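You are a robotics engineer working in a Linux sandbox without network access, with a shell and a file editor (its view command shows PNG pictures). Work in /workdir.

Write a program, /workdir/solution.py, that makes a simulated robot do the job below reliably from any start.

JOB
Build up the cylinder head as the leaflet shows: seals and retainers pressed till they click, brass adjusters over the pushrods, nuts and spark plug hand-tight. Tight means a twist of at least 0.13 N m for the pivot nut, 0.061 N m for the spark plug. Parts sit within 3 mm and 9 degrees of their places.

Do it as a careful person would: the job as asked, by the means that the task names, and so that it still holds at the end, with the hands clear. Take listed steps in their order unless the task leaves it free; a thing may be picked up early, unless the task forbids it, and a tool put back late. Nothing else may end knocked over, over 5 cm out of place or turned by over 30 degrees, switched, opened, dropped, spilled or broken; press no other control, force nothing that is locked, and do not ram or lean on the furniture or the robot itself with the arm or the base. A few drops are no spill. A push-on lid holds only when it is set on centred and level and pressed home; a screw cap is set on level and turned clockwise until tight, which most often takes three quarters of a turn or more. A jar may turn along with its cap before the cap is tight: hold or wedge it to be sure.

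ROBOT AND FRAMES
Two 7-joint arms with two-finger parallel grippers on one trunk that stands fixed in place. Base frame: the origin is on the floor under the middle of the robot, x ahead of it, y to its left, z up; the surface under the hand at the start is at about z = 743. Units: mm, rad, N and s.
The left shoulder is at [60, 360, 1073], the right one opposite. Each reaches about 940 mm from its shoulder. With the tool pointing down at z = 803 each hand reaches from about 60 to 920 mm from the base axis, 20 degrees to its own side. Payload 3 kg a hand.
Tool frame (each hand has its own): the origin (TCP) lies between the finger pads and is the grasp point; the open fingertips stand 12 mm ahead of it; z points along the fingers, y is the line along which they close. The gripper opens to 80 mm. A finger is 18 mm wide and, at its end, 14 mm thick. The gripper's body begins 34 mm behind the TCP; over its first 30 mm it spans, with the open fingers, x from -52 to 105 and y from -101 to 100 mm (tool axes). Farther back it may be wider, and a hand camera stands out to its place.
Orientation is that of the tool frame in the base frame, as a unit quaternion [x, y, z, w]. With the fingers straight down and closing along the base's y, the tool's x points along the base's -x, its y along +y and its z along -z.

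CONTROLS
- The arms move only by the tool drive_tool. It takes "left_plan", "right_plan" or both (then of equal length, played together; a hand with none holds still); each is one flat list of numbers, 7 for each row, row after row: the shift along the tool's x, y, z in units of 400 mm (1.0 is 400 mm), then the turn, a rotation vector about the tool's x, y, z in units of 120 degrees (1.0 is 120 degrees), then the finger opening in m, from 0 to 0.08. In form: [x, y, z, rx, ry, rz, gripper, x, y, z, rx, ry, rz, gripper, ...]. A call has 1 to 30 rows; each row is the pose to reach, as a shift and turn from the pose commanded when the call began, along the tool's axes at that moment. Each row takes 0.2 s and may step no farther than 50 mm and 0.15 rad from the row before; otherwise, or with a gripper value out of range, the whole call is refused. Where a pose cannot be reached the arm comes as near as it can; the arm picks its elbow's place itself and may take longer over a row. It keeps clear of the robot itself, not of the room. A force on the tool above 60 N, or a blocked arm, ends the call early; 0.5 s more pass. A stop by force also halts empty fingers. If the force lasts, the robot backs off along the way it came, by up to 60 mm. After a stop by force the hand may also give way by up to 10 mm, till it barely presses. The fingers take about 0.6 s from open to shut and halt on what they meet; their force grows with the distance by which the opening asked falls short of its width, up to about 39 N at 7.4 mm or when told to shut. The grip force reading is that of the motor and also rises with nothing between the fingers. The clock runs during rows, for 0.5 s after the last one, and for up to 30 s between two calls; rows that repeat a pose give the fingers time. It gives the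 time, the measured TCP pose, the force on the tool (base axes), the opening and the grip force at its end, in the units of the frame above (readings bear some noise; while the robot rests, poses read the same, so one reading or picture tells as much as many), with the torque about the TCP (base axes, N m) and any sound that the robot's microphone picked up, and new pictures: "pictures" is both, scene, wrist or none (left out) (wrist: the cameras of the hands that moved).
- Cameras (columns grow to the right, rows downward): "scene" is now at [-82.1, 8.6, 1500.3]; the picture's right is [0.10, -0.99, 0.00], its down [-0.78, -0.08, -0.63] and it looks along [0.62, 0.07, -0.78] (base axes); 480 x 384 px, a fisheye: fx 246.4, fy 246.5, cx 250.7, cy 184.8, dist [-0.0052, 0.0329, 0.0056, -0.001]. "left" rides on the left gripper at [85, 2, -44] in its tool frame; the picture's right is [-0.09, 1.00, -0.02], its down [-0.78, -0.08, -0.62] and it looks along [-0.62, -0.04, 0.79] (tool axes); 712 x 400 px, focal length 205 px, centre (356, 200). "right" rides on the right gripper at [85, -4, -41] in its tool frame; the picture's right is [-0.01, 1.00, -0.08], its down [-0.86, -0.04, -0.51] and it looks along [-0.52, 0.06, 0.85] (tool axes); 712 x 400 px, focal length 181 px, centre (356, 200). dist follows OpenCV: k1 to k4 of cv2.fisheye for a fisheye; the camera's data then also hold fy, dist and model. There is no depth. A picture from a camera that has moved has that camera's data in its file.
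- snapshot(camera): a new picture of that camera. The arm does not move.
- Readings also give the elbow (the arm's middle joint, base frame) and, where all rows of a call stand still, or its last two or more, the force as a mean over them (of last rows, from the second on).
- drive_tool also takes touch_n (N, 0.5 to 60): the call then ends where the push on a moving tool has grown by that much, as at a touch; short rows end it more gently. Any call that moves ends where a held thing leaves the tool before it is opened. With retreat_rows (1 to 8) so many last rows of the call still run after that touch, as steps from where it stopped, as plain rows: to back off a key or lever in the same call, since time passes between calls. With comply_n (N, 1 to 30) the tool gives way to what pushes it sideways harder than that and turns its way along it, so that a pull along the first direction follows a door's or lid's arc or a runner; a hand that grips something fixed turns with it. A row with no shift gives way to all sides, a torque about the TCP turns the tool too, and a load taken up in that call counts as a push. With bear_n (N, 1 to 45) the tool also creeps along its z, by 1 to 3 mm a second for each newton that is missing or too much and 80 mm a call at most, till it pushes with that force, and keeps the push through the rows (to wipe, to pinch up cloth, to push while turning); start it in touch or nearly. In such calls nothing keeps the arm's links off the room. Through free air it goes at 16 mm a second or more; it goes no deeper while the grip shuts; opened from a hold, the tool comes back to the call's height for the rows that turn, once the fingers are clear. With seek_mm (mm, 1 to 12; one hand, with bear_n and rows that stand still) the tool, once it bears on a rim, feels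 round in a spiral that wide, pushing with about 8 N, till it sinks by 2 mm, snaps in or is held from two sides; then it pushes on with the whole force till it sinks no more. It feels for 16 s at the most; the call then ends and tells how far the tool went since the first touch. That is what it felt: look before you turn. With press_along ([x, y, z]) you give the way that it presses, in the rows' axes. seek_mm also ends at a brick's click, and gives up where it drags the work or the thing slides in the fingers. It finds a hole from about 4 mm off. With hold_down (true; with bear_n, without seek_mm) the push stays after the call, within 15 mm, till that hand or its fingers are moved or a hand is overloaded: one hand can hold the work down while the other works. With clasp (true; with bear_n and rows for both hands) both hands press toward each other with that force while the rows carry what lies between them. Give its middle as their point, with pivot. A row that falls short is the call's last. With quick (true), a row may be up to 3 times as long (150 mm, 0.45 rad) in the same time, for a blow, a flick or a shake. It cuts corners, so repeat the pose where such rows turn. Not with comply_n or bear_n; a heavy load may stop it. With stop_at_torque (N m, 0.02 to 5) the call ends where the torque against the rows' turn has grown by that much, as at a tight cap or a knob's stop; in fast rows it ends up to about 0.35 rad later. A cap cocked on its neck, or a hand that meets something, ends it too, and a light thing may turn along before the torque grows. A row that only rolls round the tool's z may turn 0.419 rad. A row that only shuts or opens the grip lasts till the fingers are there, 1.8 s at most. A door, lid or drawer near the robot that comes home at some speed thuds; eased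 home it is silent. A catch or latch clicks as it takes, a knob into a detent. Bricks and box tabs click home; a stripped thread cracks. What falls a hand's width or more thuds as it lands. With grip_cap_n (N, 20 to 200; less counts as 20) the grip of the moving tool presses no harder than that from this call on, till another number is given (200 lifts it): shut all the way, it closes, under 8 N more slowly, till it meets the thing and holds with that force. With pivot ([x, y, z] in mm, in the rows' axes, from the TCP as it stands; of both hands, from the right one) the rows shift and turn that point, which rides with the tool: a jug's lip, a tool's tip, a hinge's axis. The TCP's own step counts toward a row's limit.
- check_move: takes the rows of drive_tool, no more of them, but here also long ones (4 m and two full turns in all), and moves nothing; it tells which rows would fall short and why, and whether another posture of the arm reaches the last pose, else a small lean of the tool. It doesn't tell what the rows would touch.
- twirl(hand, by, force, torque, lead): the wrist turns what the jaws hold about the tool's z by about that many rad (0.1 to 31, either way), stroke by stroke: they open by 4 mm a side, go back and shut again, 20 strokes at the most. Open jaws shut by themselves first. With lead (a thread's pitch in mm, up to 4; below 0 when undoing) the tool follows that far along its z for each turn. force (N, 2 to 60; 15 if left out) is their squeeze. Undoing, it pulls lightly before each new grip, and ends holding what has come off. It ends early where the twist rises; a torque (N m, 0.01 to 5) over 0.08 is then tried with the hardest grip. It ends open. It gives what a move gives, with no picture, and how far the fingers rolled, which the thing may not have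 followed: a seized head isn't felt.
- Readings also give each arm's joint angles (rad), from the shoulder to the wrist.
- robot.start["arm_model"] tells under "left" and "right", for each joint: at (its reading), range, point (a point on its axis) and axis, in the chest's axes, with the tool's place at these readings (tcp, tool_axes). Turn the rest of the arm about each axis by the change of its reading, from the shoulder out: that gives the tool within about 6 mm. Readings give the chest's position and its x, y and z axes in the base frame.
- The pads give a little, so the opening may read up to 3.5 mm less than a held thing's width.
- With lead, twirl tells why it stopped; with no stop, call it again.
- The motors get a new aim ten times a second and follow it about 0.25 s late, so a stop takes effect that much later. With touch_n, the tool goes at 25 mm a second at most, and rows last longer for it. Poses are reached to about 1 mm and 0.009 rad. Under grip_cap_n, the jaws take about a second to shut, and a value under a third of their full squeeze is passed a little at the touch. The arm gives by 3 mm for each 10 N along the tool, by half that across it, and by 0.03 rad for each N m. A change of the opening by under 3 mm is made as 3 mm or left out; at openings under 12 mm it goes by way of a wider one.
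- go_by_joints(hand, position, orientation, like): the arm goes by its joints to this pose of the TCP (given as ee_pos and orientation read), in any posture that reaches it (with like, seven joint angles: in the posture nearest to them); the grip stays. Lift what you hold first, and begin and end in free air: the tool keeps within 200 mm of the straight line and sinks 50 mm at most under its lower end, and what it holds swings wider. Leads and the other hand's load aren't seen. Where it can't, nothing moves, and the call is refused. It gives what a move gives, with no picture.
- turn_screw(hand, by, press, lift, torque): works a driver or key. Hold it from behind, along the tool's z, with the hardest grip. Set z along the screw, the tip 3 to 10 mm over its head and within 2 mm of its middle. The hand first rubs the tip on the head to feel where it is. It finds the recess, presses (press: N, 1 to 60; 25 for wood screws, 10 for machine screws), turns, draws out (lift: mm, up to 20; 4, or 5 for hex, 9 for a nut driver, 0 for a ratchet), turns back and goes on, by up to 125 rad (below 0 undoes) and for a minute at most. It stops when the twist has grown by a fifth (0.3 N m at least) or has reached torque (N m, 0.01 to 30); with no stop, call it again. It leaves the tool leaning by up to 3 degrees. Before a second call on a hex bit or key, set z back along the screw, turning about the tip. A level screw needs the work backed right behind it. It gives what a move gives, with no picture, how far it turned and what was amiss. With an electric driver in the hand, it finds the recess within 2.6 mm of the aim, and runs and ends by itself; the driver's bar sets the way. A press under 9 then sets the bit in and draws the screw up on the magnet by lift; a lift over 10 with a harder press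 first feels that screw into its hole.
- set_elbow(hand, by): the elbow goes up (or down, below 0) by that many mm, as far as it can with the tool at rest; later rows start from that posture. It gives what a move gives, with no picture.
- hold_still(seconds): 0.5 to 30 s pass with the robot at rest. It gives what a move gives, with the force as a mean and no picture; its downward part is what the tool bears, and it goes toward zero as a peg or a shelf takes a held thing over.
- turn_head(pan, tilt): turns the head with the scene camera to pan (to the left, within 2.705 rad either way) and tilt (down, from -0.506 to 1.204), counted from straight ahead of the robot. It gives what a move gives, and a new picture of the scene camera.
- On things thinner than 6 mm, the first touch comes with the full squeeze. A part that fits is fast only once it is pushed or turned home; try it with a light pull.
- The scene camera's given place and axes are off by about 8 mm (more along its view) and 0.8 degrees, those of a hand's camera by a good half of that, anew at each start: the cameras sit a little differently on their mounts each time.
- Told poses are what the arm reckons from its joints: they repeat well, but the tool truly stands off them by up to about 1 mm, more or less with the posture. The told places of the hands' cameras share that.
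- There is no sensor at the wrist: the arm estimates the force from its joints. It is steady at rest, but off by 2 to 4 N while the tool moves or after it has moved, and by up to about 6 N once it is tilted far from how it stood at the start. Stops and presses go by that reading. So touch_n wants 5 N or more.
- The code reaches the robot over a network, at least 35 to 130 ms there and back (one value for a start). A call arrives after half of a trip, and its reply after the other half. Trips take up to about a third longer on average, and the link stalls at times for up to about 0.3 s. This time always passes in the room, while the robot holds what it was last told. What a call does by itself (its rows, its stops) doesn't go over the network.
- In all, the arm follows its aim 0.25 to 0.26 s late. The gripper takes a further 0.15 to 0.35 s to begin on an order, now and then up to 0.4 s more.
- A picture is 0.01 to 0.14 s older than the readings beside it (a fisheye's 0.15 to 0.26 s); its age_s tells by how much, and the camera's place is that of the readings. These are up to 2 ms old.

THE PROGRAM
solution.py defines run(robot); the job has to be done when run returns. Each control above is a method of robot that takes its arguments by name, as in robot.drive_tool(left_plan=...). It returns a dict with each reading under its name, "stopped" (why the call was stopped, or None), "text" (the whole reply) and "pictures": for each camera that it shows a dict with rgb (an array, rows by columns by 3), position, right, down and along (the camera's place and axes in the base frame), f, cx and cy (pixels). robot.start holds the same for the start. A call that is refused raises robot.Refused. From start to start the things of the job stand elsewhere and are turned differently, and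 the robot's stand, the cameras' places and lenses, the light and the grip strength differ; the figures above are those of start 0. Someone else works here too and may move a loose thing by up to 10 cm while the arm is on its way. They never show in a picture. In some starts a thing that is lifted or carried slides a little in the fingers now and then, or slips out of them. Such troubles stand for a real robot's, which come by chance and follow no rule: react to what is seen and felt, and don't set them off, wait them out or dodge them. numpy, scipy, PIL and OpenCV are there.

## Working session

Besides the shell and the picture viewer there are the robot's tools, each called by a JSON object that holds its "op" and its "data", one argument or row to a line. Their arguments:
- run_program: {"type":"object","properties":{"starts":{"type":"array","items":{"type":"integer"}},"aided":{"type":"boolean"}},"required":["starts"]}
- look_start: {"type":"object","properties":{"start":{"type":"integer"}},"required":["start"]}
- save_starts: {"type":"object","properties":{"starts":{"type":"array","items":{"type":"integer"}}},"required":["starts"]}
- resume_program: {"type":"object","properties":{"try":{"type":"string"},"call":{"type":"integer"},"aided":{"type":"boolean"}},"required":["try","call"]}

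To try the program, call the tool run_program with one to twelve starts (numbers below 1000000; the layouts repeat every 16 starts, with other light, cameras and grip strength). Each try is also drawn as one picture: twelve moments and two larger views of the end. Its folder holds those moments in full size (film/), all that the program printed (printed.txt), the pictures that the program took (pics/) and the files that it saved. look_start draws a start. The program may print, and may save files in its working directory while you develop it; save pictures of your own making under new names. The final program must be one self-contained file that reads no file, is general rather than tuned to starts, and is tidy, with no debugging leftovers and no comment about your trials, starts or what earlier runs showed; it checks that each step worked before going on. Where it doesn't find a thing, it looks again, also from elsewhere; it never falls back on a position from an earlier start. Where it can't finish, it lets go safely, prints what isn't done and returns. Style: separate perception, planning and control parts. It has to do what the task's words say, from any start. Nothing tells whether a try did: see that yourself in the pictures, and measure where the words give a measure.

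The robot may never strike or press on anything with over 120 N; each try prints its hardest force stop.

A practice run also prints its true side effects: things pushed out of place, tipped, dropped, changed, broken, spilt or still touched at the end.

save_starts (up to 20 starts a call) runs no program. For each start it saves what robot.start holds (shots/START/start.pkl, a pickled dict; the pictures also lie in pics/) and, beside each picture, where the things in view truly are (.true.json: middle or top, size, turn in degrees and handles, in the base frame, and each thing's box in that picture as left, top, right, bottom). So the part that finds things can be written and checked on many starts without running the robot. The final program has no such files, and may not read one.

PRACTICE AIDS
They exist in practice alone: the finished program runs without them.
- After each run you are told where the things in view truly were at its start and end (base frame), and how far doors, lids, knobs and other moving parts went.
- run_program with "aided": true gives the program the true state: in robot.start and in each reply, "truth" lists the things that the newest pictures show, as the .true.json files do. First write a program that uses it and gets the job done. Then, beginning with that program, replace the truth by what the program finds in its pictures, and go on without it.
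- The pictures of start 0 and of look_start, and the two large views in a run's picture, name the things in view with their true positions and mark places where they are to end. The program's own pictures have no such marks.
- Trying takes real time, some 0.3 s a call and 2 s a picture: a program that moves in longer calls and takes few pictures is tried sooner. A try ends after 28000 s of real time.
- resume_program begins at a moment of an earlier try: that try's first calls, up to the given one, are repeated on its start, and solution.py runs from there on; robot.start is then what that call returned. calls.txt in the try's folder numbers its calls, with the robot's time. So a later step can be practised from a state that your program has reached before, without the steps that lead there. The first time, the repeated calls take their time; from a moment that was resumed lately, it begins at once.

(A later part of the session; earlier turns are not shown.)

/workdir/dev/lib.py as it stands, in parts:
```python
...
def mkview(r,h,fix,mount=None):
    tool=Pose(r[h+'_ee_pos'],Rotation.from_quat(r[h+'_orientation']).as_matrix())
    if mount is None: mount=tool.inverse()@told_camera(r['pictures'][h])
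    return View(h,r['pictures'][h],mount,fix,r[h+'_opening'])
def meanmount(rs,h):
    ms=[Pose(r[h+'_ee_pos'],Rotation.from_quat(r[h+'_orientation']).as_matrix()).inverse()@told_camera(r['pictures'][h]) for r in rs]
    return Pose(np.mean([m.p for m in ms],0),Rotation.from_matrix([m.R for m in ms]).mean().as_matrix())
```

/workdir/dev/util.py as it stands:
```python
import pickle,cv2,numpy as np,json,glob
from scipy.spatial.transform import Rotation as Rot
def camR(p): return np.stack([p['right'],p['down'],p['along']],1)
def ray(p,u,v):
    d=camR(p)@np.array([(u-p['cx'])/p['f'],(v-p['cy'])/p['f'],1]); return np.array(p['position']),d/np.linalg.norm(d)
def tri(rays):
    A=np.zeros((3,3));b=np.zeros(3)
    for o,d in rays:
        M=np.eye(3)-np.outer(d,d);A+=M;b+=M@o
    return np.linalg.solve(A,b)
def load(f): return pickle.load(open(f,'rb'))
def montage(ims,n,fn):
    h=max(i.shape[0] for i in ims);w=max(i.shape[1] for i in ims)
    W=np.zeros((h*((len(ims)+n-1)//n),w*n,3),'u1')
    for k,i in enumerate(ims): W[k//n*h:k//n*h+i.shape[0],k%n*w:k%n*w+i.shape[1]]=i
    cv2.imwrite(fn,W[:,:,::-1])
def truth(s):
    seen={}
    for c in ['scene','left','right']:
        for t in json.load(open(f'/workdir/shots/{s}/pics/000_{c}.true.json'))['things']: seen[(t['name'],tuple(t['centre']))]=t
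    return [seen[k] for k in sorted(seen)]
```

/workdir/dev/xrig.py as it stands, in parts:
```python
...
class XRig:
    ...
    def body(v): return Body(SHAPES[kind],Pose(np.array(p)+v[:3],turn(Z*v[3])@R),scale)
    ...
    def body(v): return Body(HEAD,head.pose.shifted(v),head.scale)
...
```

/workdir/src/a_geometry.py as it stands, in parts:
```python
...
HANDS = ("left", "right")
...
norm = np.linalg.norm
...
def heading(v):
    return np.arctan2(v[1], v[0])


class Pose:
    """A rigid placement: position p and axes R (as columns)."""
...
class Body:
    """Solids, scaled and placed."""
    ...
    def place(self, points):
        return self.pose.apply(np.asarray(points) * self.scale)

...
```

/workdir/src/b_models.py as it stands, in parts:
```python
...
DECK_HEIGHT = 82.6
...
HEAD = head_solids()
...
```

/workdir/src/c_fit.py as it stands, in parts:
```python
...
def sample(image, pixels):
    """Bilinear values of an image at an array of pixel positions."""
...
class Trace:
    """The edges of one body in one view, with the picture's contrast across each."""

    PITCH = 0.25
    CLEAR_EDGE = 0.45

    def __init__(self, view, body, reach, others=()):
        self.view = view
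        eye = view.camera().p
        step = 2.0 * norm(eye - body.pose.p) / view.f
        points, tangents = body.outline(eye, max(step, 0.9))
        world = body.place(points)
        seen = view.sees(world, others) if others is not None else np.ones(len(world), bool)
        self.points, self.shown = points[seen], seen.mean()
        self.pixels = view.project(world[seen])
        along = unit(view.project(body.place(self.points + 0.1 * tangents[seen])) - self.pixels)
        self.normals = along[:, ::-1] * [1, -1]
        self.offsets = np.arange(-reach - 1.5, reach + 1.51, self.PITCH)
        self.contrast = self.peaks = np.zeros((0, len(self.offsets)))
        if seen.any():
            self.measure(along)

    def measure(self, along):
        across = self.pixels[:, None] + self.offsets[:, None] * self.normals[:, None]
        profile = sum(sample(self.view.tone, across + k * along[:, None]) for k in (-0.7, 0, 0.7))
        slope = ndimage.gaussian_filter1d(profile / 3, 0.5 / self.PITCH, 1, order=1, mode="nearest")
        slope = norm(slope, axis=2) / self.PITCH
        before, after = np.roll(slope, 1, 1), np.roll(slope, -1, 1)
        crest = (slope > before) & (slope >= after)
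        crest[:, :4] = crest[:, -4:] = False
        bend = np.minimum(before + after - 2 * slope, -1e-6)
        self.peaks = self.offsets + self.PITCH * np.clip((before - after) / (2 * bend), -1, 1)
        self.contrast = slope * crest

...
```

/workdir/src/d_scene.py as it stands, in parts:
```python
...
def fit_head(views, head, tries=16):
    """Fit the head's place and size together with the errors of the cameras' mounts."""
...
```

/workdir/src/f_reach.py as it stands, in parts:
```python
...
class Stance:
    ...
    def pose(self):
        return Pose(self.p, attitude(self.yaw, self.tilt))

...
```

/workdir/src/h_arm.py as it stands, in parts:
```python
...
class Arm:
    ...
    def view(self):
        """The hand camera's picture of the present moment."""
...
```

{"op": "run_program", "data": {
  "starts": [0,33,18,3,5,38,7,8,10,11,12,14]
}}

```text
start 0: the program ran to its end; ended at 44 s after 14 calls; force stops 0; side effects: none; picture: runs/012_start0/film.png
truly, at the start (base frame, mm): valve spring middle [592.0, 136.0, 757.0], turned -175.0 degrees; pushrod middle [610.0, -399.0, 792.0], turned 81.0 degrees; rocker arm middle [459.0, -197.0, 752.0], turned -168.0 degrees; valve spring middle [583.0, 79.0, 757.0], turned 162.0 degrees; pushrod middle [602.0, -448.0, 792.0], turned 81.0 degrees; rocker arm middle [489.0, -491.0, 752.0], turned 91.0 degrees; stem seal middle [685.0, -46.0, 749.0], turned -167.0 degrees; spring retainer middle [410.0, -453.0, 748.0], turned 67.0 degrees; pivot nut middle [487.0, -112.0, 750.0], turned -60.0 degrees; stem seal middle [438.0, -243.0, 749.0], turned 70.0 degrees; spring retainer middle [642.0, 17.0, 748.0], turned -92.0 degrees; pivot nut middle [684.0, -13.0, 750.0], turned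 -133.0 degrees; spark plug middle [393.0, -371.0, 754.0], turned 16.0 degrees; leaflet middle [824.0, -259.0, 868.0], turned -91.0 degrees
truly, at the end (base frame, mm): valve spring middle [592.0, 136.0, 757.0], turned -175.0 degrees; pushrod middle [610.0, -399.0, 792.0], turned 81.0 degrees; rocker arm middle [459.0, -197.0, 752.0], turned -168.0 degrees; valve spring middle [583.0, 79.0, 757.0], turned 162.0 degrees; pushrod middle [602.0, -448.0, 792.0], turned 81.0 degrees; rocker arm middle [489.0, -491.0, 752.0], turned 91.0 degrees; stem seal middle [685.0, -46.0, 749.0], turned -167.0 degrees; spring retainer middle [410.0, -453.0, 748.0], turned 67.0 degrees; pivot nut middle [487.0, -112.0, 750.0], turned -60.0 degrees; stem seal middle [438.0, -243.0, 749.0], turned 70.0 degrees; spring retainer middle [642.0, 17.0, 748.0], turned -92.0 degrees; pivot nut middle [684.0, -13.0, 750.0], turned -133.0 degrees; spark plug middle [393.0, -371.0, 754.0], turned 16.0 degrees; leaflet middle [824.0, -259.0, 868.0], turned -91.0 degrees
head [ 608. -178.  820.] 1.015631719028506 15:03:19
15:03:52

start 33: the program ran to its end; ended at 44 s after 14 calls; force stops 0; side effects: none; picture: runs/012_start33/film.png
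truly, at the start (base frame, mm): valve spring middle [364.0, 186.0, 749.0], turned -50.0 degrees; pushrod middle [546.0, -192.0, 786.0], turned 92.0 degrees; rocker arm middle [320.0, -147.0, 745.0], turned -171.0 degrees; valve spring middle [600.0, -12.0, 749.0], turned 30.0 degrees; pushrod middle [549.0, -244.0, 786.0], turned 92.0 degrees; rocker arm middle [283.0, 263.0, 745.0], turned -103.0 degrees; stem seal middle [471.0, -244.0, 741.0], turned 67.0 degrees; spring retainer middle [436.0, 257.0, 740.0], turned -80.0 degrees; pivot nut middle [469.0, -137.0, 742.0], turned -84.0 degrees; stem seal middle [500.0, 224.0, 741.0], turned 12.0 degrees; spring retainer middle [610.0, 70.0, 740.0], turned 47.0 degrees; pivot nut middle [707.0, 264.0, 742.0], turned 54.0 degrees; spark plug middle [623.0, -350.0, 746.0], turned -177.0 degrees; leaflet middle [740.0, -10.0, 859.0], turned -87.0 degrees
truly, at the end (base frame, mm): valve spring middle [364.0, 186.0, 749.0], turned -50.0 degrees; pushrod middle [546.0, -192.0, 786.0], turned 92.0 degrees; rocker arm middle [320.0, -147.0, 745.0], turned -171.0 degrees; valve spring middle [600.0, -12.0, 749.0], turned 30.0 degrees; pushrod middle [549.0, -244.0, 786.0], turned 92.0 degrees; rocker arm middle [283.0, 263.0, 745.0], turned -103.0 degrees; stem seal middle [471.0, -244.0, 741.0], turned 67.0 degrees; spring retainer middle [436.0, 257.0, 740.0], turned -80.0 degrees; pivot nut middle [469.0, -137.0, 742.0], turned -84.0 degrees; stem seal middle [500.0, 224.0, 741.0], turned 12.0 degrees; pivot nut middle [707.0, 264.0, 742.0], turned 54.0 degrees; spark plug middle [623.0, -350.0, 746.0], turned -177.0 degrees; leaflet middle [740.0, -10.0, 859.0], turned -87.0 degrees
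head [501.   3. 836.] 0.965058006694012 15:03:01
15:03:36

start 18: the program ran to its end; ended at 46 s after 14 calls; force stops 0; side effects: none; picture: runs/012_start18/film.png
truly, at the start (base frame, mm): valve spring middle [459.0, -18.0, 758.0], turned -85.0 degrees; pushrod middle [681.0, -164.0, 794.0], turned 105.0 degrees; rocker arm middle [463.0, 328.0, 753.0], turned -36.0 degrees; valve spring middle [355.0, 72.0, 758.0], turned 63.0 degrees; pushrod middle [694.0, -213.0, 794.0], turned 105.0 degrees; rocker arm middle [493.0, 194.0, 753.0], turned -157.0 degrees; stem seal middle [578.0, -111.0, 750.0], turned 156.0 degrees; spring retainer middle [535.0, 142.0, 748.0], turned 42.0 degrees; pivot nut middle [417.0, 125.0, 751.0], turned 31.0 degrees; spring retainer middle [589.0, 276.0, 748.0], turned 35.0 degrees; pivot nut middle [497.0, -76.0, 751.0], turned -15.0 degrees; spark plug middle [771.0, -237.0, 755.0], turned -95.0 degrees; leaflet middle [775.0, 93.0, 869.0], turned -75.0 degrees
truly, at the end (base frame, mm): valve spring middle [459.0, -18.0, 758.0], turned -85.0 degrees; pushrod middle [681.0, -164.0, 794.0], turned 105.0 degrees; rocker arm middle [463.0, 328.0, 753.0], turned -36.0 degrees; valve spring middle [355.0, 72.0, 758.0], turned 63.0 degrees; pushrod middle [694.0, -213.0, 794.0], turned 105.0 degrees; rocker arm middle [493.0, 194.0, 753.0], turned -157.0 degrees; stem seal middle [578.0, -111.0, 750.0], turned 156.0 degrees; spring retainer middle [535.0, 142.0, 748.0], turned 42.0 degrees; pivot nut middle [417.0, 125.0, 751.0], turned 31.0 degrees; stem seal middle [578.0, 161.0, 750.0], turned -121.0 degrees; spring retainer middle [589.0, 276.0, 748.0], turned 35.0 degrees; pivot nut middle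 [497.0, -76.0, 751.0], turned -15.0 degrees; spark plug middle [771.0, -237.0, 755.0], turned -95.0 degrees; leaflet middle [775.0, 93.0, 869.0], turned -75.0 degrees
head [586.  40. 824.] 1.0123861938509846 15:03:22
15:03:57

start 3: the program ran to its end; ended at 45 s after 14 calls; force stops 0; side effects: none; picture: runs/012_start3/film.png
truly, at the start (base frame, mm): valve spring middle [431.0, 25.0, 751.0], turned 43.0 degrees; pushrod middle [661.0, -319.0, 785.0], turned 86.0 degrees; rocker arm middle [449.0, -228.0, 747.0], turned -71.0 degrees; valve spring middle [602.0, 173.0, 751.0], turned -129.0 degrees; pushrod middle [658.0, -367.0, 785.0], turned 86.0 degrees; rocker arm middle [571.0, -440.0, 747.0], turned 58.0 degrees; stem seal middle [540.0, -293.0, 744.0], turned -17.0 degrees; spring retainer middle [465.0, 123.0, 742.0], turned 35.0 degrees; pivot nut middle [712.0, 8.0, 745.0], turned -126.0 degrees; stem seal middle [530.0, -38.0, 744.0], turned 169.0 degrees; spring retainer middle [573.0, -285.0, 742.0], turned -44.0 degrees; pivot nut middle [650.0, 146.0, 745.0], turned -71.0 degrees; spark plug middle [516.0, -405.0, 748.0], turned 1.0 degrees; leaflet middle [864.0, -157.0, 864.0], turned -90.0 degrees
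truly, at the end (base frame, mm): valve spring middle [431.0, 25.0, 751.0], turned 43.0 degrees; pushrod middle [661.0, -319.0, 785.0], turned 86.0 degrees; rocker arm middle [449.0, -228.0, 747.0], turned -71.0 degrees; valve spring middle [602.0, 173.0, 751.0], turned -129.0 degrees; pushrod middle [658.0, -367.0, 785.0], turned 86.0 degrees; rocker arm middle [571.0, -440.0, 747.0], turned 58.0 degrees; stem seal middle [540.0, -293.0, 744.0], turned -17.0 degrees; spring retainer middle [465.0, 123.0, 742.0], turned 35.0 degrees; pivot nut middle [712.0, 8.0, 745.0], turned -126.0 degrees; stem seal middle [530.0, -38.0, 744.0], turned 169.0 degrees; spring retainer middle [573.0, -285.0, 742.0], turned -44.0 degrees; pivot nut middle [650.0, 146.0, 745.0], turned -71.0 degrees; spark plug middle [516.0, -405.0, 748.0], turned 1.0 degrees; leaflet middle [864.0, -157.0, 864.0], turned -90.0 degrees
head [626. -94. 820.] 0.9525572207144533 15:03:09
15:03:44

start 5: the program ran to its end; ended at 46 s after 14 calls; force stops 0; side effects: none; picture: runs/012_start5/film.png
truly, at the start (base frame, mm): valve spring middle [543.0, -18.0, 750.0], turned 2.0 degrees; pushrod middle [706.0, -358.0, 784.0], turned 83.0 degrees; rocker arm middle [621.0, -346.0, 746.0], turned 66.0 degrees; valve spring middle [669.0, 123.0, 750.0], turned -71.0 degrees; pushrod middle [700.0, -405.0, 784.0], turned 83.0 degrees; rocker arm middle [502.0, -159.0, 746.0], turned 2.0 degrees; stem seal middle [547.0, -143.0, 742.0], turned 122.0 degrees; spring retainer middle [606.0, -284.0, 741.0], turned -19.0 degrees; pivot nut middle [647.0, -422.0, 743.0], turned 94.0 degrees; stem seal middle [577.0, 27.0, 742.0], turned 177.0 degrees; pivot nut middle [557.0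, -272.0, 743.0], turned 111.0 degrees; spark plug middle [670.0, -247.0, 765.0], turned -44.0 degrees; leaflet middle [912.0, -147.0, 862.0], turned -92.0 degrees
truly, at the end (base frame, mm): valve spring middle [543.0, -18.0, 750.0], turned 2.0 degrees; pushrod middle [706.0, -358.0, 784.0], turned 83.0 degrees; rocker arm middle [621.0, -346.0, 746.0], turned 66.0 degrees; valve spring middle [669.0, 123.0, 750.0], turned -71.0 degrees; pushrod middle [700.0, -405.0, 784.0], turned 83.0 degrees; rocker arm middle [502.0, -159.0, 746.0], turned 2.0 degrees; stem seal middle [547.0, -143.0, 742.0], turned 122.0 degrees; spring retainer middle [606.0, -284.0, 741.0], turned -19.0 degrees; pivot nut middle [647.0, -422.0, 743.0], turned 94.0 degrees; stem seal middle [577.0, 27.0, 742.0], turned 177.0 degrees; pivot nut middle [557.0, -272.0, 743.0], turned 111.0 degrees; spark plug middle [670.0, -247.0, 765.0], turned -44.0 degrees; leaflet middle [912.0, -147.0, 862.0], turned -92.0 degrees
head [ 693. -128.  817.] 0.9604710841215991 15:03:38
15:04:11

start 38: the program ran to its end; ended at 44 s after 14 calls; force stops 0; side effects: none; picture: runs/012_start38/film.png
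truly, at the start (base frame, mm): valve spring middle [645.0, 47.0, 751.0], turned -74.0 degrees; pushrod middle [527.0, -541.0, 784.0], turned 56.0 degrees; rocker arm middle [642.0, -176.0, 747.0], turned 61.0 degrees; valve spring middle [806.0, -229.0, 751.0], turned -122.0 degrees; pushrod middle [501.0, -579.0, 784.0], turned 56.0 degrees; rocker arm middle [726.0, -248.0, 747.0], turned 63.0 degrees; spring retainer middle [707.0, -32.0, 742.0], turned -122.0 degrees; pivot nut middle [763.0, -184.0, 744.0], turned 152.0 degrees; stem seal middle [516.0, -272.0, 743.0], turned 20.0 degrees; spring retainer middle [527.0, -218.0, 742.0], turned -142.0 degrees; pivot nut middle [330.0, -583.0, 744.0], turned 62.0 degrees; spark plug middle [339.0, -526.0, 748.0], turned -108.0 degrees
truly, at the end (base frame, mm): valve spring middle [645.0, 47.0, 751.0], turned -74.0 degrees; pushrod middle [527.0, -541.0, 784.0], turned 56.0 degrees; rocker arm middle [642.0, -176.0, 747.0], turned 61.0 degrees; valve spring middle [806.0, -229.0, 751.0], turned -122.0 degrees; pushrod middle [501.0, -579.0, 784.0], turned 56.0 degrees; rocker arm middle [726.0, -248.0, 747.0], turned 63.0 degrees; spring retainer middle [707.0, -32.0, 742.0], turned -122.0 degrees; pivot nut middle [763.0, -184.0, 744.0], turned 152.0 degrees; stem seal middle [516.0, -272.0, 743.0], turned 20.0 degrees; spring retainer middle [527.0, -218.0, 742.0], turned -142.0 degrees; pivot nut middle [330.0, -583.0, 744.0], turned 62.0 degrees; spark plug middle [339.0, -526.0, 748.0], turned -108.0 degrees; leaflet middle [805.0, -498.0, 867.0], turned -122.0 degrees
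head [ 597. -347.  833.] 0.8838102852737546 15:03:04
15:03:38

start 7: the program ran to its end; ended at 45 s after 14 calls; force stops 0; side effects: none; picture: runs/012_start7/film.png
truly, at the start (base frame, mm): valve spring middle [509.0, 83.0, 752.0], turned -84.0 degrees; pushrod middle [635.0, -382.0, 788.0], turned 81.0 degrees; rocker arm middle [560.0, 165.0, 747.0], turned 166.0 degrees; valve spring middle [635.0, -38.0, 752.0], turned -13.0 degrees; pushrod middle [627.0, -432.0, 788.0], turned 81.0 degrees; rocker arm middle [701.0, -12.0, 747.0], turned 102.0 degrees; stem seal middle [488.0, -224.0, 743.0], turned -131.0 degrees; spring retainer middle [504.0, 183.0, 742.0], turned 164.0 degrees; pivot nut middle [529.0, -326.0, 744.0], turned -165.0 degrees; stem seal middle [826.0, 44.0, 743.0], turned 133.0 degrees; spring retainer middle [694.0, -400.0, 742.0], turned -60.0 degrees; pivot nut middle [454.0, 142.0, 744.0], turned 100.0 degrees; spark plug middle [586.0, -448.0, 748.0], turned 67.0 degrees
truly, at the end (base frame, mm): valve spring middle [509.0, 83.0, 752.0], turned -84.0 degrees; pushrod middle [635.0, -382.0, 788.0], turned 81.0 degrees; rocker arm middle [560.0, 165.0, 747.0], turned 166.0 degrees; valve spring middle [635.0, -38.0, 752.0], turned -13.0 degrees; pushrod middle [627.0, -432.0, 788.0], turned 81.0 degrees; rocker arm middle [701.0, -12.0, 747.0], turned 102.0 degrees; stem seal middle [488.0, -224.0, 743.0], turned -131.0 degrees; spring retainer middle [504.0, 183.0, 742.0], turned 164.0 degrees; pivot nut middle [529.0, -326.0, 744.0], turned -165.0 degrees; stem seal middle [826.0, 44.0, 743.0], turned 133.0 degrees; spring retainer middle [694.0, -400.0, 742.0], turned -60.0 degrees; pivot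 nut middle [454.0, 142.0, 744.0], turned 100.0 degrees; spark plug middle [586.0, -448.0, 748.0], turned 67.0 degrees; leaflet middle [867.0, -221.0, 864.0], turned -107.0 degrees
head [ 626. -161.  830.] 1.016109300685893 15:03:27
15:04:00

start 8: the program ran to its end; ended at 45 s after 14 calls; force stops 0; side effects: none; picture: runs/012_start8/film.png
truly, at the start (base frame, mm): valve spring middle [679.0, 241.0, 750.0], turned -150.0 degrees; pushrod middle [769.0, -224.0, 784.0], turned 91.0 degrees; rocker arm middle [570.0, 185.0, 746.0], turned -14.0 degrees; valve spring middle [542.0, 294.0, 750.0], turned -80.0 degrees; pushrod middle [770.0, -272.0, 784.0], turned 91.0 degrees; rocker arm middle [580.0, -298.0, 746.0], turned -150.0 degrees; stem seal middle [607.0, -211.0, 742.0], turned -115.0 degrees; spring retainer middle [515.0, 78.0, 741.0], turned -88.0 degrees; pivot nut middle [581.0, -63.0, 743.0], turned 30.0 degrees; stem seal middle [807.0, -316.0, 742.0], turned 13.0 degrees; spring retainer middle [877.0, 277.0, 741.0], turned 174.0 degrees; pivot nut middle [623.0, 216.0, 743.0], turned -104.0 degrees; spark plug middle [692.0, -264.0, 747.0], turned -163.0 degrees; leaflet middle [974.0, -45.0, 868.0], turned -93.0 degrees
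truly, at the end (base frame, mm): valve spring middle [679.0, 241.0, 750.0], turned -150.0 degrees; pushrod middle [769.0, -224.0, 784.0], turned 91.0 degrees; rocker arm middle [570.0, 185.0, 746.0], turned -14.0 degrees; valve spring middle [542.0, 294.0, 750.0], turned -80.0 degrees; pushrod middle [770.0, -272.0, 784.0], turned 91.0 degrees; rocker arm middle [580.0, -298.0, 746.0], turned -150.0 degrees; stem seal middle [607.0, -211.0, 742.0], turned -115.0 degrees; spring retainer middle [515.0, 78.0, 741.0], turned -88.0 degrees; pivot nut middle [581.0, -63.0, 743.0], turned 30.0 degrees; stem seal middle [807.0, -316.0, 742.0], turned 13.0 degrees; spring retainer middle [877.0, 277.0, 741.0], turned 174.0 degrees; pivot nut middle [623.0, 216.0, 743.0], turned -104.0 degrees; spark plug middle [692.0, -264.0, 747.0], turned -163.0 degrees; leaflet middle [974.0, -45.0, 868.0], turned -93.0 degrees
head [714.   3. 827.] 0.9401382298115658 15:02:52
15:03:27

start 10: the program ran to its end; ended at 44 s after 14 calls; force stops 0; side effects: none; picture: runs/012_start10/film.png
truly, at the start (base frame, mm): valve spring middle [379.0, -89.0, 753.0], turned 72.0 degrees; pushrod middle [598.0, -303.0, 789.0], turned 88.0 degrees; rocker arm middle [459.0, -263.0, 749.0], turned -141.0 degrees; valve spring middle [615.0, 33.0, 753.0], turned 166.0 degrees; pushrod middle [598.0, -377.0, 789.0], turned 86.0 degrees; rocker arm middle [360.0, -318.0, 749.0], turned 5.0 degrees; stem seal middle [457.0, 106.0, 745.0], turned 79.0 degrees; spring retainer middle [537.0, 130.0, 744.0], turned -72.0 degrees; pivot nut middle [556.0, -482.0, 746.0], turned 42.0 degrees; stem seal middle [459.0, 39.0, 745.0], turned -96.0 degrees; spring retainer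 middle [469.0, -481.0, 744.0], turned 131.0 degrees; pivot nut middle [520.0, 257.0, 746.0], turned 7.0 degrees; spark plug middle [652.0, -458.0, 750.0], turned -36.0 degrees
truly, at the end (base frame, mm): valve spring middle [379.0, -89.0, 753.0], turned 72.0 degrees; pushrod middle [598.0, -303.0, 789.0], turned 88.0 degrees; rocker arm middle [459.0, -263.0, 749.0], turned -141.0 degrees; valve spring middle [615.0, 33.0, 753.0], turned 166.0 degrees; pushrod middle [598.0, -377.0, 789.0], turned 86.0 degrees; rocker arm middle [360.0, -318.0, 749.0], turned 5.0 degrees; stem seal middle [457.0, 106.0, 745.0], turned 79.0 degrees; spring retainer middle [537.0, 130.0, 744.0], turned -72.0 degrees; pivot nut middle [556.0, -482.0, 746.0], turned 42.0 degrees; stem seal middle [459.0, 39.0, 745.0], turned -96.0 degrees; spring retainer middle [469.0, -481.0, 744.0], turned 131.0 degrees; pivot nut middle [520.0, 257.0, 746.0], turned 7.0 degrees; spark plug middle [652.0, -458.0, 750.0], turned -36.0 degrees; leaflet middle [797.0, -134.0, 872.0], turned -91.0 degrees
head [ 576. -113.  813.] 1.0231945373654825 15:02:52
15:03:27

start 11: the program ran to its end; ended at 46 s after 14 calls; force stops 0; side effects: none; picture: runs/012_start11/film.png
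truly, at the start (base frame, mm): valve spring middle [538.0, 556.0, 749.0], turned 17.0 degrees; pushrod middle [723.0, 7.0, 786.0], turned 100.0 degrees; rocker arm middle [678.0, -43.0, 745.0], turned -157.0 degrees; valve spring middle [577.0, 323.0, 749.0], turned -177.0 degrees; pushrod middle [740.0, -68.0, 786.0], turned 100.0 degrees; rocker arm middle [511.0, 85.0, 745.0], turned 64.0 degrees; stem seal middle [456.0, 507.0, 741.0], turned 72.0 degrees; spring retainer middle [525.0, 408.0, 740.0], turned 169.0 degrees; pivot nut middle [675.0, 328.0, 742.0], turned -15.0 degrees; stem seal middle [496.0, -40.0, 741.0], turned -102.0 degrees; spring retainer middle [546.0, -62.0, 740.0], turned -117.0 degrees; pivot nut middle [498.0, 212.0, 742.0], turned 137.0 degrees; spark plug middle [837.0, -96.0, 746.0], turned 81.0 degrees
truly, at the end (base frame, mm): valve spring middle [538.0, 556.0, 749.0], turned 17.0 degrees; pushrod middle [723.0, 7.0, 786.0], turned 100.0 degrees; rocker arm middle [678.0, -43.0, 745.0], turned -157.0 degrees; valve spring middle [577.0, 323.0, 749.0], turned -177.0 degrees; pushrod middle [740.0, -68.0, 786.0], turned 100.0 degrees; rocker arm middle [511.0, 85.0, 745.0], turned 64.0 degrees; stem seal middle [456.0, 507.0, 741.0], turned 72.0 degrees; spring retainer middle [525.0, 408.0, 740.0], turned 169.0 degrees; pivot nut middle [675.0, 328.0, 742.0], turned -15.0 degrees; stem seal middle [496.0, -40.0, 741.0], turned -102.0 degrees; spring retainer middle [546.0, -62.0, 740.0], turned -117.0 degrees; pivot nut middle [498.0, 212.0, 742.0], turned 137.0 degrees; spark plug middle [837.0, -96.0, 746.0], turned 81.0 degrees; leaflet middle [866.0, 288.0, 864.0], turned -76.0 degrees
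truly, parts that move: top tool cabinet drawer slides from 0 (shut) to 375 (open) mm: 0 at the start, 0 to 0 on the way, 0 at the end
head [655. 190. 817.] 1.0452469175472414 15:02:54
15:03:30

start 12: the program ran to its end; ended at 45 s after 14 calls; force stops 0; side effects: none; picture: runs/012_start12/film.png
truly, at the start (base frame, mm): valve spring middle [567.0, 314.0, 747.0], turned 8.0 degrees; pushrod middle [778.0, -191.0, 784.0], turned 86.0 degrees; rocker arm middle [599.0, 3.0, 742.0], turned -74.0 degrees; valve spring middle [549.0, 115.0, 747.0], turned -170.0 degrees; pushrod middle [774.0, -243.0, 784.0], turned 86.0 degrees; rocker arm middle [626.0, -221.0, 742.0], turned -86.0 degrees; stem seal middle [719.0, 263.0, 738.0], turned 167.0 degrees; spring retainer middle [533.0, -258.0, 737.0], turned -56.0 degrees; pivot nut middle [600.0, 123.0, 739.0], turned 150.0 degrees; stem seal middle [594.0, 211.0, 738.0], turned -60.0 degrees; spring retainer middle [792.0, 403.0, 737.0], turned 117.0 degrees; pivot nut middle [764.0, -353.0, 739.0], turned -60.0 degrees; spark plug middle [518.0, -132.0, 743.0], turned -178.0 degrees
truly, at the end (base frame, mm): valve spring middle [567.0, 314.0, 747.0], turned 8.0 degrees; pushrod middle [778.0, -191.0, 784.0], turned 86.0 degrees; rocker arm middle [599.0, 3.0, 742.0], turned -74.0 degrees; valve spring middle [549.0, 115.0, 747.0], turned -170.0 degrees; pushrod middle [774.0, -243.0, 784.0], turned 86.0 degrees; rocker arm middle [626.0, -221.0, 742.0], turned -86.0 degrees; stem seal middle [719.0, 263.0, 738.0], turned 167.0 degrees; spring retainer middle [533.0, -258.0, 737.0], turned -56.0 degrees; pivot nut middle [600.0, 123.0, 739.0], turned 150.0 degrees; stem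 seal middle [594.0, 211.0, 738.0], turned -60.0 degrees; spring retainer middle [792.0, 403.0, 737.0], turned 117.0 degrees; pivot nut middle [764.0, -353.0, 739.0], turned -60.0 degrees; spark plug middle [518.0, -132.0, 743.0], turned -178.0 degrees; leaflet middle [998.0, 122.0, 865.0], turned -101.0 degrees
head [752.  27. 821.] 1.0590507518421826 15:03:08
15:03:43

start 14: the program ran to its end; ended at 44 s after 14 calls; force stops 0; side effects: none; picture: runs/012_start14/film.png
truly, at the start (base frame, mm): valve spring middle [389.0, -141.0, 761.0], turned 105.0 degrees; pushrod middle [592.0, -333.0, 799.0], turned 78.0 degrees; rocker arm middle [522.0, 241.0, 757.0], turned 119.0 degrees; valve spring middle [470.0, 96.0, 761.0], turned -150.0 degrees; pushrod middle [576.0, -411.0, 799.0], turned 80.0 degrees; rocker arm middle [417.0, -265.0, 757.0], turned -90.0 degrees; stem seal middle [666.0, -323.0, 753.0], turned -69.0 degrees; spring retainer middle [573.0, 17.0, 752.0], turned 104.0 degrees; pivot nut middle [450.0, -459.0, 754.0], turned -50.0 degrees; stem seal middle [434.0, -108.0, 753.0], turned -27.0 degrees; spring retainer middle [582.0, 94.0, 752.0], turned 24.0 degrees; pivot nut middle [459.0, 209.0, 754.0], turned -73.0 degrees; spark plug middle [645.0, -454.0, 758.0], turned -146.0 degrees; leaflet middle [841.0, -99.0, 878.0], turned -97.0 degrees
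truly, at the end (base frame, mm): valve spring middle [389.0, -141.0, 761.0], turned 105.0 degrees; pushrod middle [592.0, -333.0, 799.0], turned 78.0 degrees; rocker arm middle [522.0, 241.0, 757.0], turned 119.0 degrees; valve spring middle [470.0, 96.0, 761.0], turned -150.0 degrees; pushrod middle [576.0, -411.0, 799.0], turned 80.0 degrees; rocker arm middle [417.0, -265.0, 757.0], turned -90.0 degrees; stem seal middle [666.0, -323.0, 753.0], turned -69.0 degrees; spring retainer middle [573.0, 17.0, 752.0], turned 104.0 degrees; pivot nut middle [450.0, -459.0, 754.0], turned -50.0 degrees; stem seal middle [434.0, -108.0, 753.0], turned -27.0 degrees; spring retainer middle [582.0, 94.0, 752.0], turned 24.0 degrees; pivot nut middle [459.0, 209.0, 754.0], turned -73.0 degrees; spark plug middle [645.0, -454.0, 758.0], turned -146.0 degrees; leaflet middle [841.0, -99.0, 878.0], turned -97.0 degrees
head [ 590. -138.  835.] 1.05874573392322 15:03:27
15:04:00
```

```bash
cd /workdir/dev && cat >> lib.py <<'E'
def surveys():
    return {int(f.split('_start')[1].split('/')[0]):f for f in sorted(glob.glob('/workdir/runs/*/survey.pkl'))}
def load_survey(s):
    st,log,p,R,sc=load(surveys()[s]); fx={h:np.zeros(6) for h in HANDS}
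    log=[(h,st) for h in HANDS]+log
    M={h:meanmount([r for k,r in log if k==h],h) for h in HANDS}
    return [mkview(r,h,fx[h],M[h]) for h,r in log],Body(HEAD,Pose(p,R),sc)
KIND={'pivot nut':'nut','pushrod':'pushrod','rocker arm':'rocker','spark plug':'plug','spring retainer':'retainer','stem seal':'seal','valve spring':'spring','leaflet':'leaflet'}
def truth_all(s):
    out=[]
    for k in (s%16,s%16+16,s%16+32):
        for t in truth(k):
            if not any(o['name']==t['name'] and norm(np.subtract(o['centre'],t['centre']))<12 for o in out): out.append(t)
    for t in out: t['kind']=KIND[t['name']]
    return out
E
python3 -c "
from lib import *
V,h=load_survey(4)
montage([v.rgb[::-1,::-1] for v in V[2:]],3,'../v/a.png')
print([len(truth_all(s)) for s in range(16)])
"
```

```text
[14, 14, 14, 14, 12, 13, 13, 14, 14, 13, 14, 13, 13, 13, 14, 14]
```

View /workdir/v/a.png

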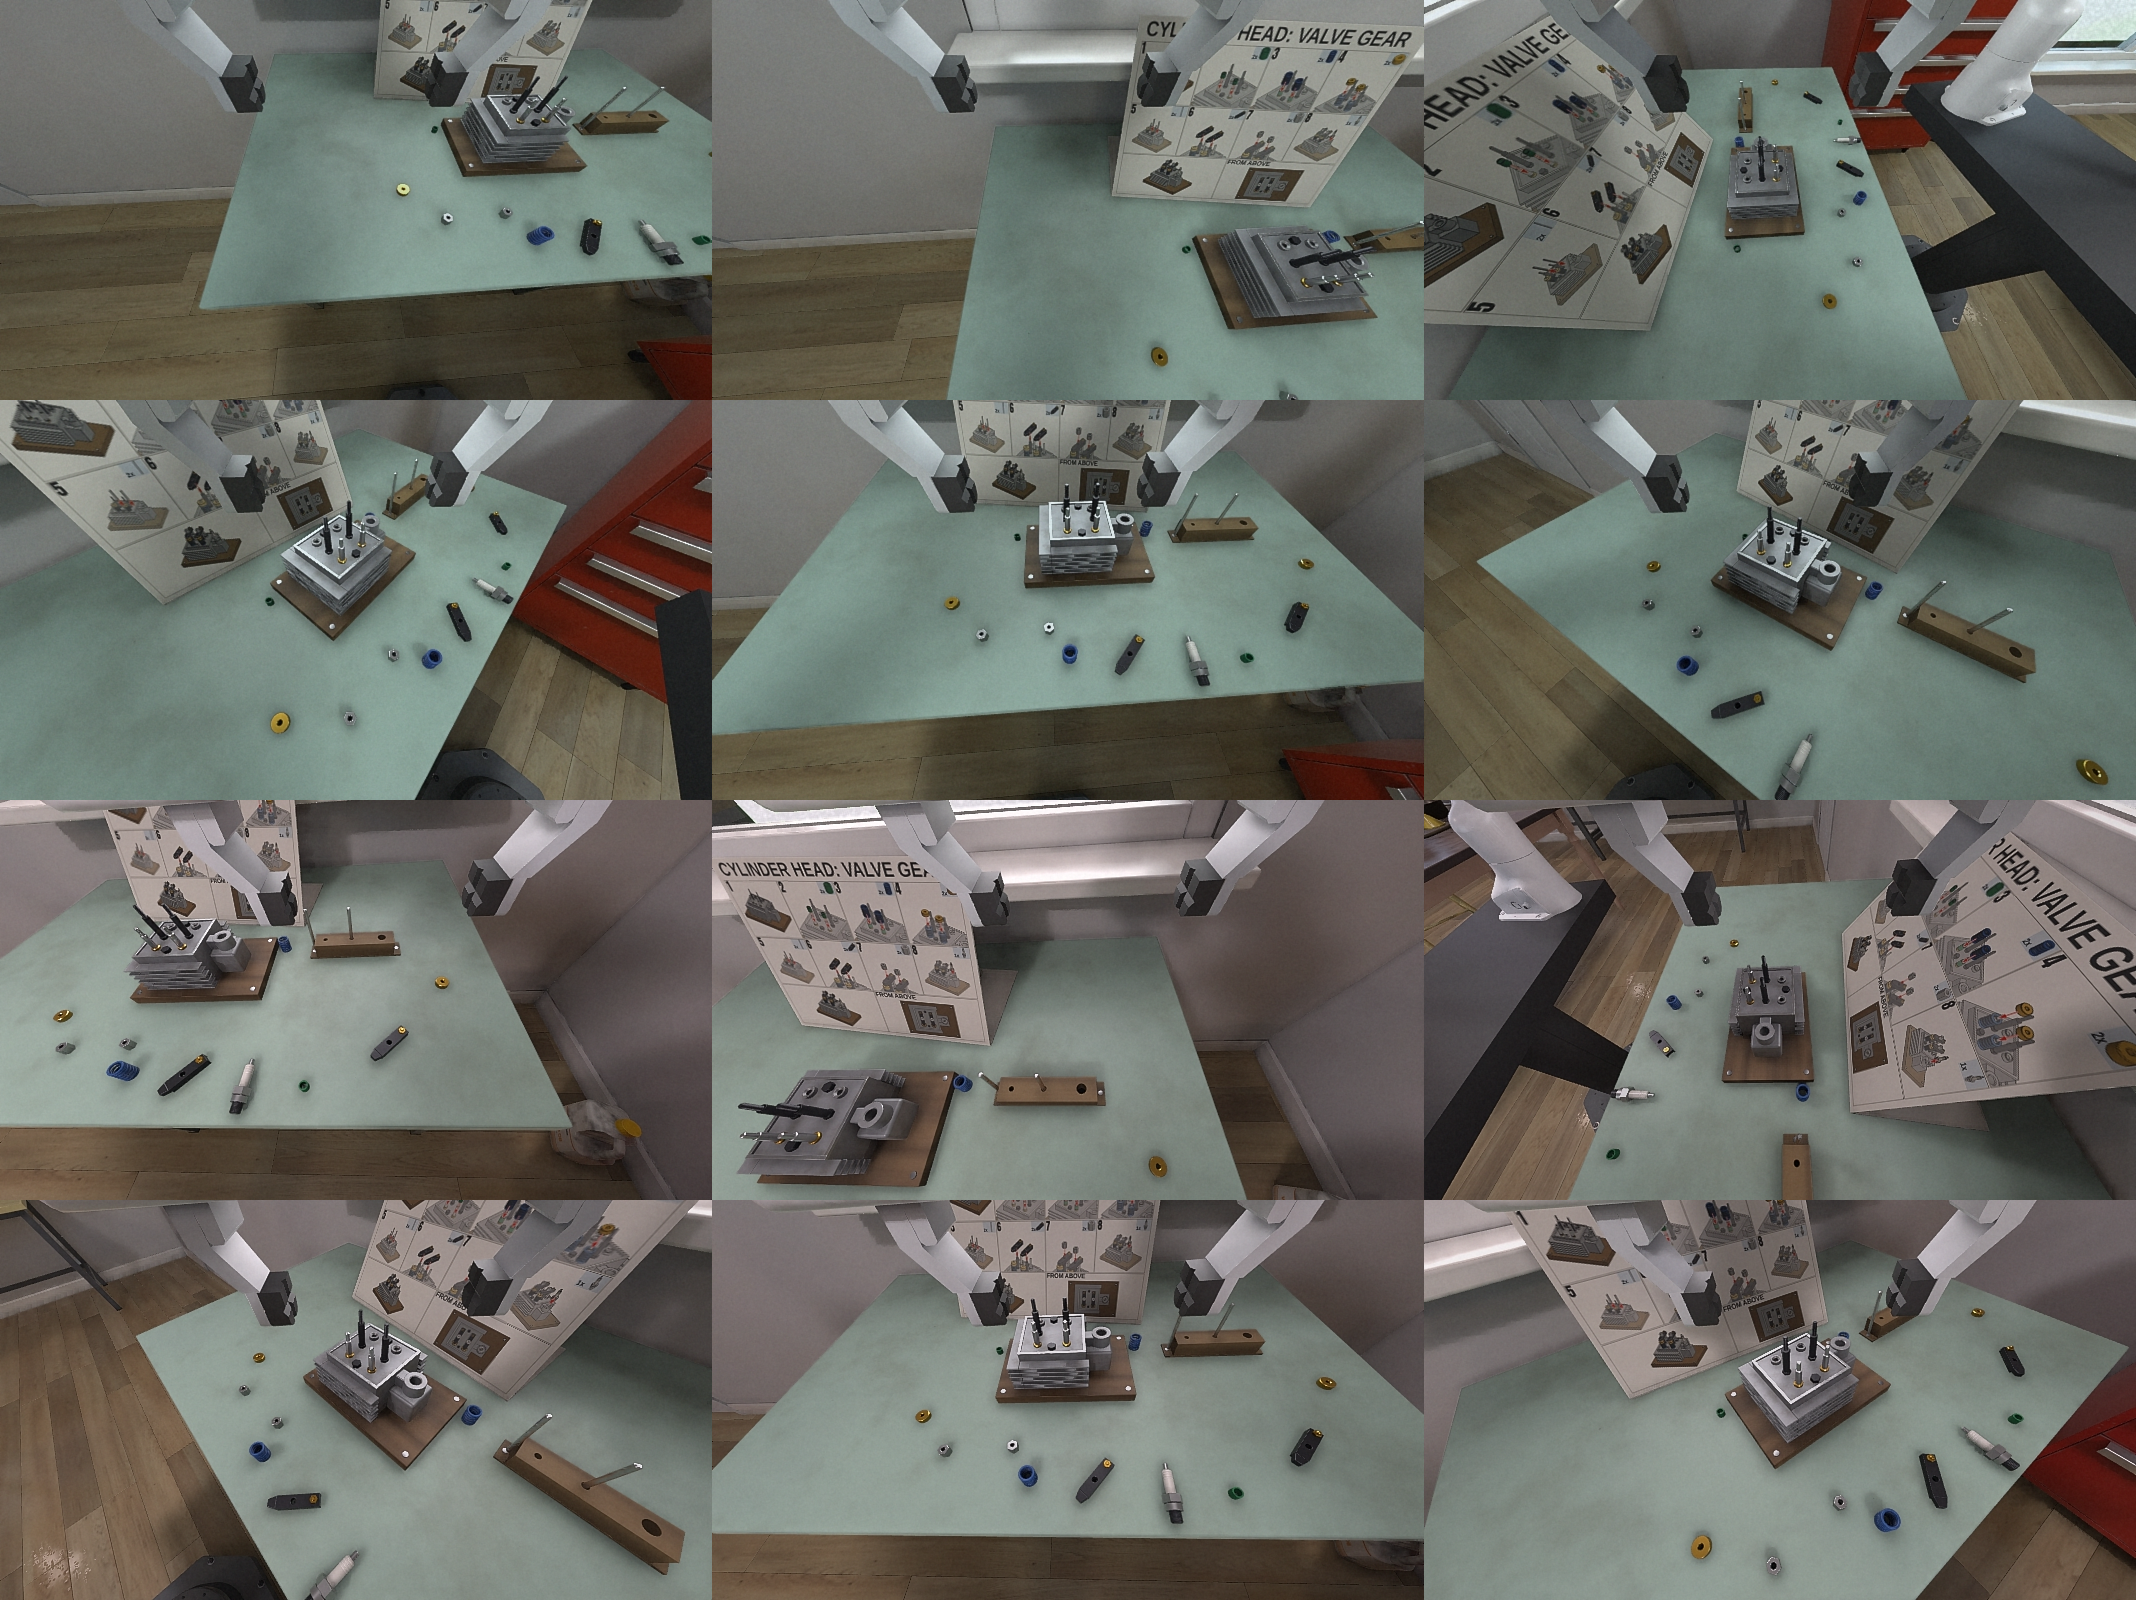

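```bash
cd /workdir && python3 - <<'E'
p='src/c_fit.py'; s=open(p).read()
s=s.replace('''        self.offsets = np.arange(-reach - 1.5, reach + 1.51, self.PITCH)
''','''        self.blur = max(0.5, reach / 6)
        self.offsets = np.arange(-reach - 3 * self.blur, reach + 3.01 * self.blur, self.blur / 2)
''')
s=s.replace('''    PITCH = 0.25
''','')
s=s.replace('''        step = 2.0 * norm(eye - body.pose.p) / view.f
''','''        step = max(2.0, reach / 2) * norm(eye - body.pose.p) / view.f
''')
a=s.index('    def measure(self, along):'); b=s.index('        before, after = np.roll')
s=s[:a]+'''    def measure(self, along):
        across = self.pixels[:, None] + self.offsets[:, None] * self.normals[:, None]
        aside = 1.4 * self.blur * along[:, None]
        profile = sum(sample(self.view.tone, across + k * aside) for k in (-1, 0, 1)) / 3
        slope = 4 * norm(ndimage.gaussian_filter1d(profile, 2, 1, order=1, mode="nearest"), axis=2)
'''+s[b:]
s=s.replace("self.offsets + self.PITCH * np.clip","self.offsets + self.blur / 2 * np.clip")
open(p,'w').write(s)
E
cat > dev/t3.py <<'E'
from lib import *
for s in map(int,sys.argv[1:]):
    V,h=load_survey(s); t=time.time()
    T=truth(s); sc=np.mean([t['size'][2]/89.5 for t in T if t['name']=='pushrod'] or [0]); tz=np.median([t['foot_top_z'][0] for t in T])
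    out=[]
    for tries in (0,6):
        sup,b,fx=fit_head(V[2:],h,tries)
        out.append('%s %.1f s%.3f (%.3f) dz %.1f sup %.2f'%(b.pose.p.round(1),np.degrees(heading(b.pose.R[:,0])),b.scale,sc,b.place([0,0,-DECK_HEIGHT])[2]-tz,sup))
    print(s,'%.1fs'%(time.time()-t),' | '.join(out),fx['left'][:3].round(1),fx['right'][:3].round(1))
E
cat > dev/par.sh <<'E'
#!/bin/bash
# par.sh script args... : split args over two processes
export OMP_NUM_THREADS=1 OPENBLAS_NUM_THREADS=1; cd /workdir/dev; f=$1; shift; n=$(( ($#+1)/2 ))
python3 $f "${@:1:$n}" > /tmp/o1 2>&1 & python3 $f "${@:$((n+1))}" > /tmp/o2 2>&1; wait; cat /tmp/o1 /tmp/o2
E
chmod +x dev/par.sh; dev/par.sh t3.py 0 33 18 3 4 5 38 7 8 9 10 11 12 13 14
```

```text
0 6.0s [ 606.3 -172.9  830.5] -9.2 s0.993 (0.994) dz 5.5 sup 0.27 | [ 608.3 -175.2  823.6] -8.8 s0.992 (0.994) dz -1.3 sup 0.31 [-0.8 -1.1  0.5] [-0.9 -0.8 -1. ]
33 5.6s [503.2  10.7 835.2] 1.5 s0.944 (1.039) dz 21.2 sup 0.26 | [496.5  24.3 822.1] 2.5 s1.020 (1.039) dz 1.8 sup 0.33 [-0.3 -2.  -1.1] [-0.7  1.1 -2.3]
18 5.8s [585.8  39.  825. ] 15.0 s1.014 (1.028) dz -2.8 sup 0.38 | [585.8  39.1 824.8] 15.0 s1.015 (1.028) dz -3.0 sup 0.39 [-1.   0.6 -2.1] [0.7 1.1 1.2]
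3 5.9s [636.3 -94.3 817. ] -4.1 s0.963 (0.961) dz -0.6 sup 0.39 | [636.3 -94.3 817. ] -4.1 s0.963 (0.961) dz -0.6 sup 0.39 [0.3 1.4 0.7] [ 0.7 -0.7 -2.2]
4 5.9s [ 691.6 -156.4  820.1] -7.1 s0.938 (0.950) dz 1.6 sup 0.45 | [ 691.6 -156.4  820.1] -7.1 s0.938 (0.950) dz 1.6 sup 0.45 [-0.4 -1.  -1.1] [-0.8 -1.5 -0.4]
5 5.6s [ 693.4 -131.1  817.1] -7.0 s0.962 (0.972) dz 0.6 sup 0.51 | [ 693.4 -131.1  817.1] -7.0 s0.962 (0.972) dz 0.6 sup 0.52 [-1.8  2.1  2.1] [ 0.1 -0.4 -1.1]
38 5.8s [ 600.1 -340.4  832.1] -35.5 s0.904 (0.939) dz 19.5 sup 0.19 | [ 605.  -337.9  824. ] -34.0 s0.856 (0.939) dz 15.3 sup 0.22 [-0.3 -0.  -2.3] [0.7 0.1 0.8]
7 5.7s [ 628.3 -158.3  825.8] -8.7 s1.016 (1.028) dz 3.8 sup 0.48 | [ 628.3 -158.5  824.8] -8.7 s1.017 (1.028) dz 2.8 sup 0.48 [-1.1 -0.1 -1.6] [1.  3.6 3.3]
8 6.1s [724.6  -0.7 821.3] 1.0 s0.970 (0.961) dz 4.2 sup 0.29 | [726.6   2.8 808.3] 1.2 s0.966 (0.961) dz -8.4 sup 0.33 [-1.3  0.2 -0.6] [ 0.7 -0.1 -1.9]
9 5.9s [597.5 126.3 812.5] 14.2 s0.945 (0.961) dz 0.4 sup 0.43 | [597.5 126.3 812.4] 14.2 s0.946 (0.961) dz 0.2 sup 0.43 [ 0.4 -0.4 -1.2] [-0.6  1.3  2.3]
10 5.7s [ 578.1 -104.   819.5] -4.3 s1.006 (1.006) dz -3.6 sup 0.37 | [ 578.  -103.9  819.5] -4.3 s1.005 (1.006) dz -3.6 sup 0.38 [-0.9 -0.6 -1.6] [-0.  -1.1 -1.1]
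11 5.8s [654.7 192.  820.5] 9.6 s1.034 (1.050) dz 0.1 sup 0.53 | [654.7 192.  820.5] 9.6 s1.034 (1.050) dz 0.0 sup 0.53 [ 0.6 -1.2 -1.5] [ 0.6  0.6 -0.8]
12 5.7s [754.   29.8 821.8] -4.1 s1.057 (1.061) dz 2.5 sup 0.46 | [753.9  29.9 821.9] -4.0 s1.055 (1.061) dz 2.7 sup 0.47 [ 0.1 -1.9 -3.2] [-0.4  0.2  1.1]
13 5.9s [590.8 115.8 823.8] 14.1 s1.051 (1.061) dz -1.0 sup 0.35 | [591.3 114.8 824.9] 13.7 s1.049 (1.061) dz 0.2 sup 0.39 [0.5 1.1 0.4] [-0.5 -0.  -0.5]
14 5.8s [ 583.8 -136.7  834.3] -9.8 s1.058 (1.061) dz -0.1 sup 0.48 | [ 583.8 -136.7  834.3] -9.8 s1.058 (1.061) dz -0.1 sup 0.48 [ 0.  -0.3 -1.6] [ 0.5 -0.4 -1.2]
```

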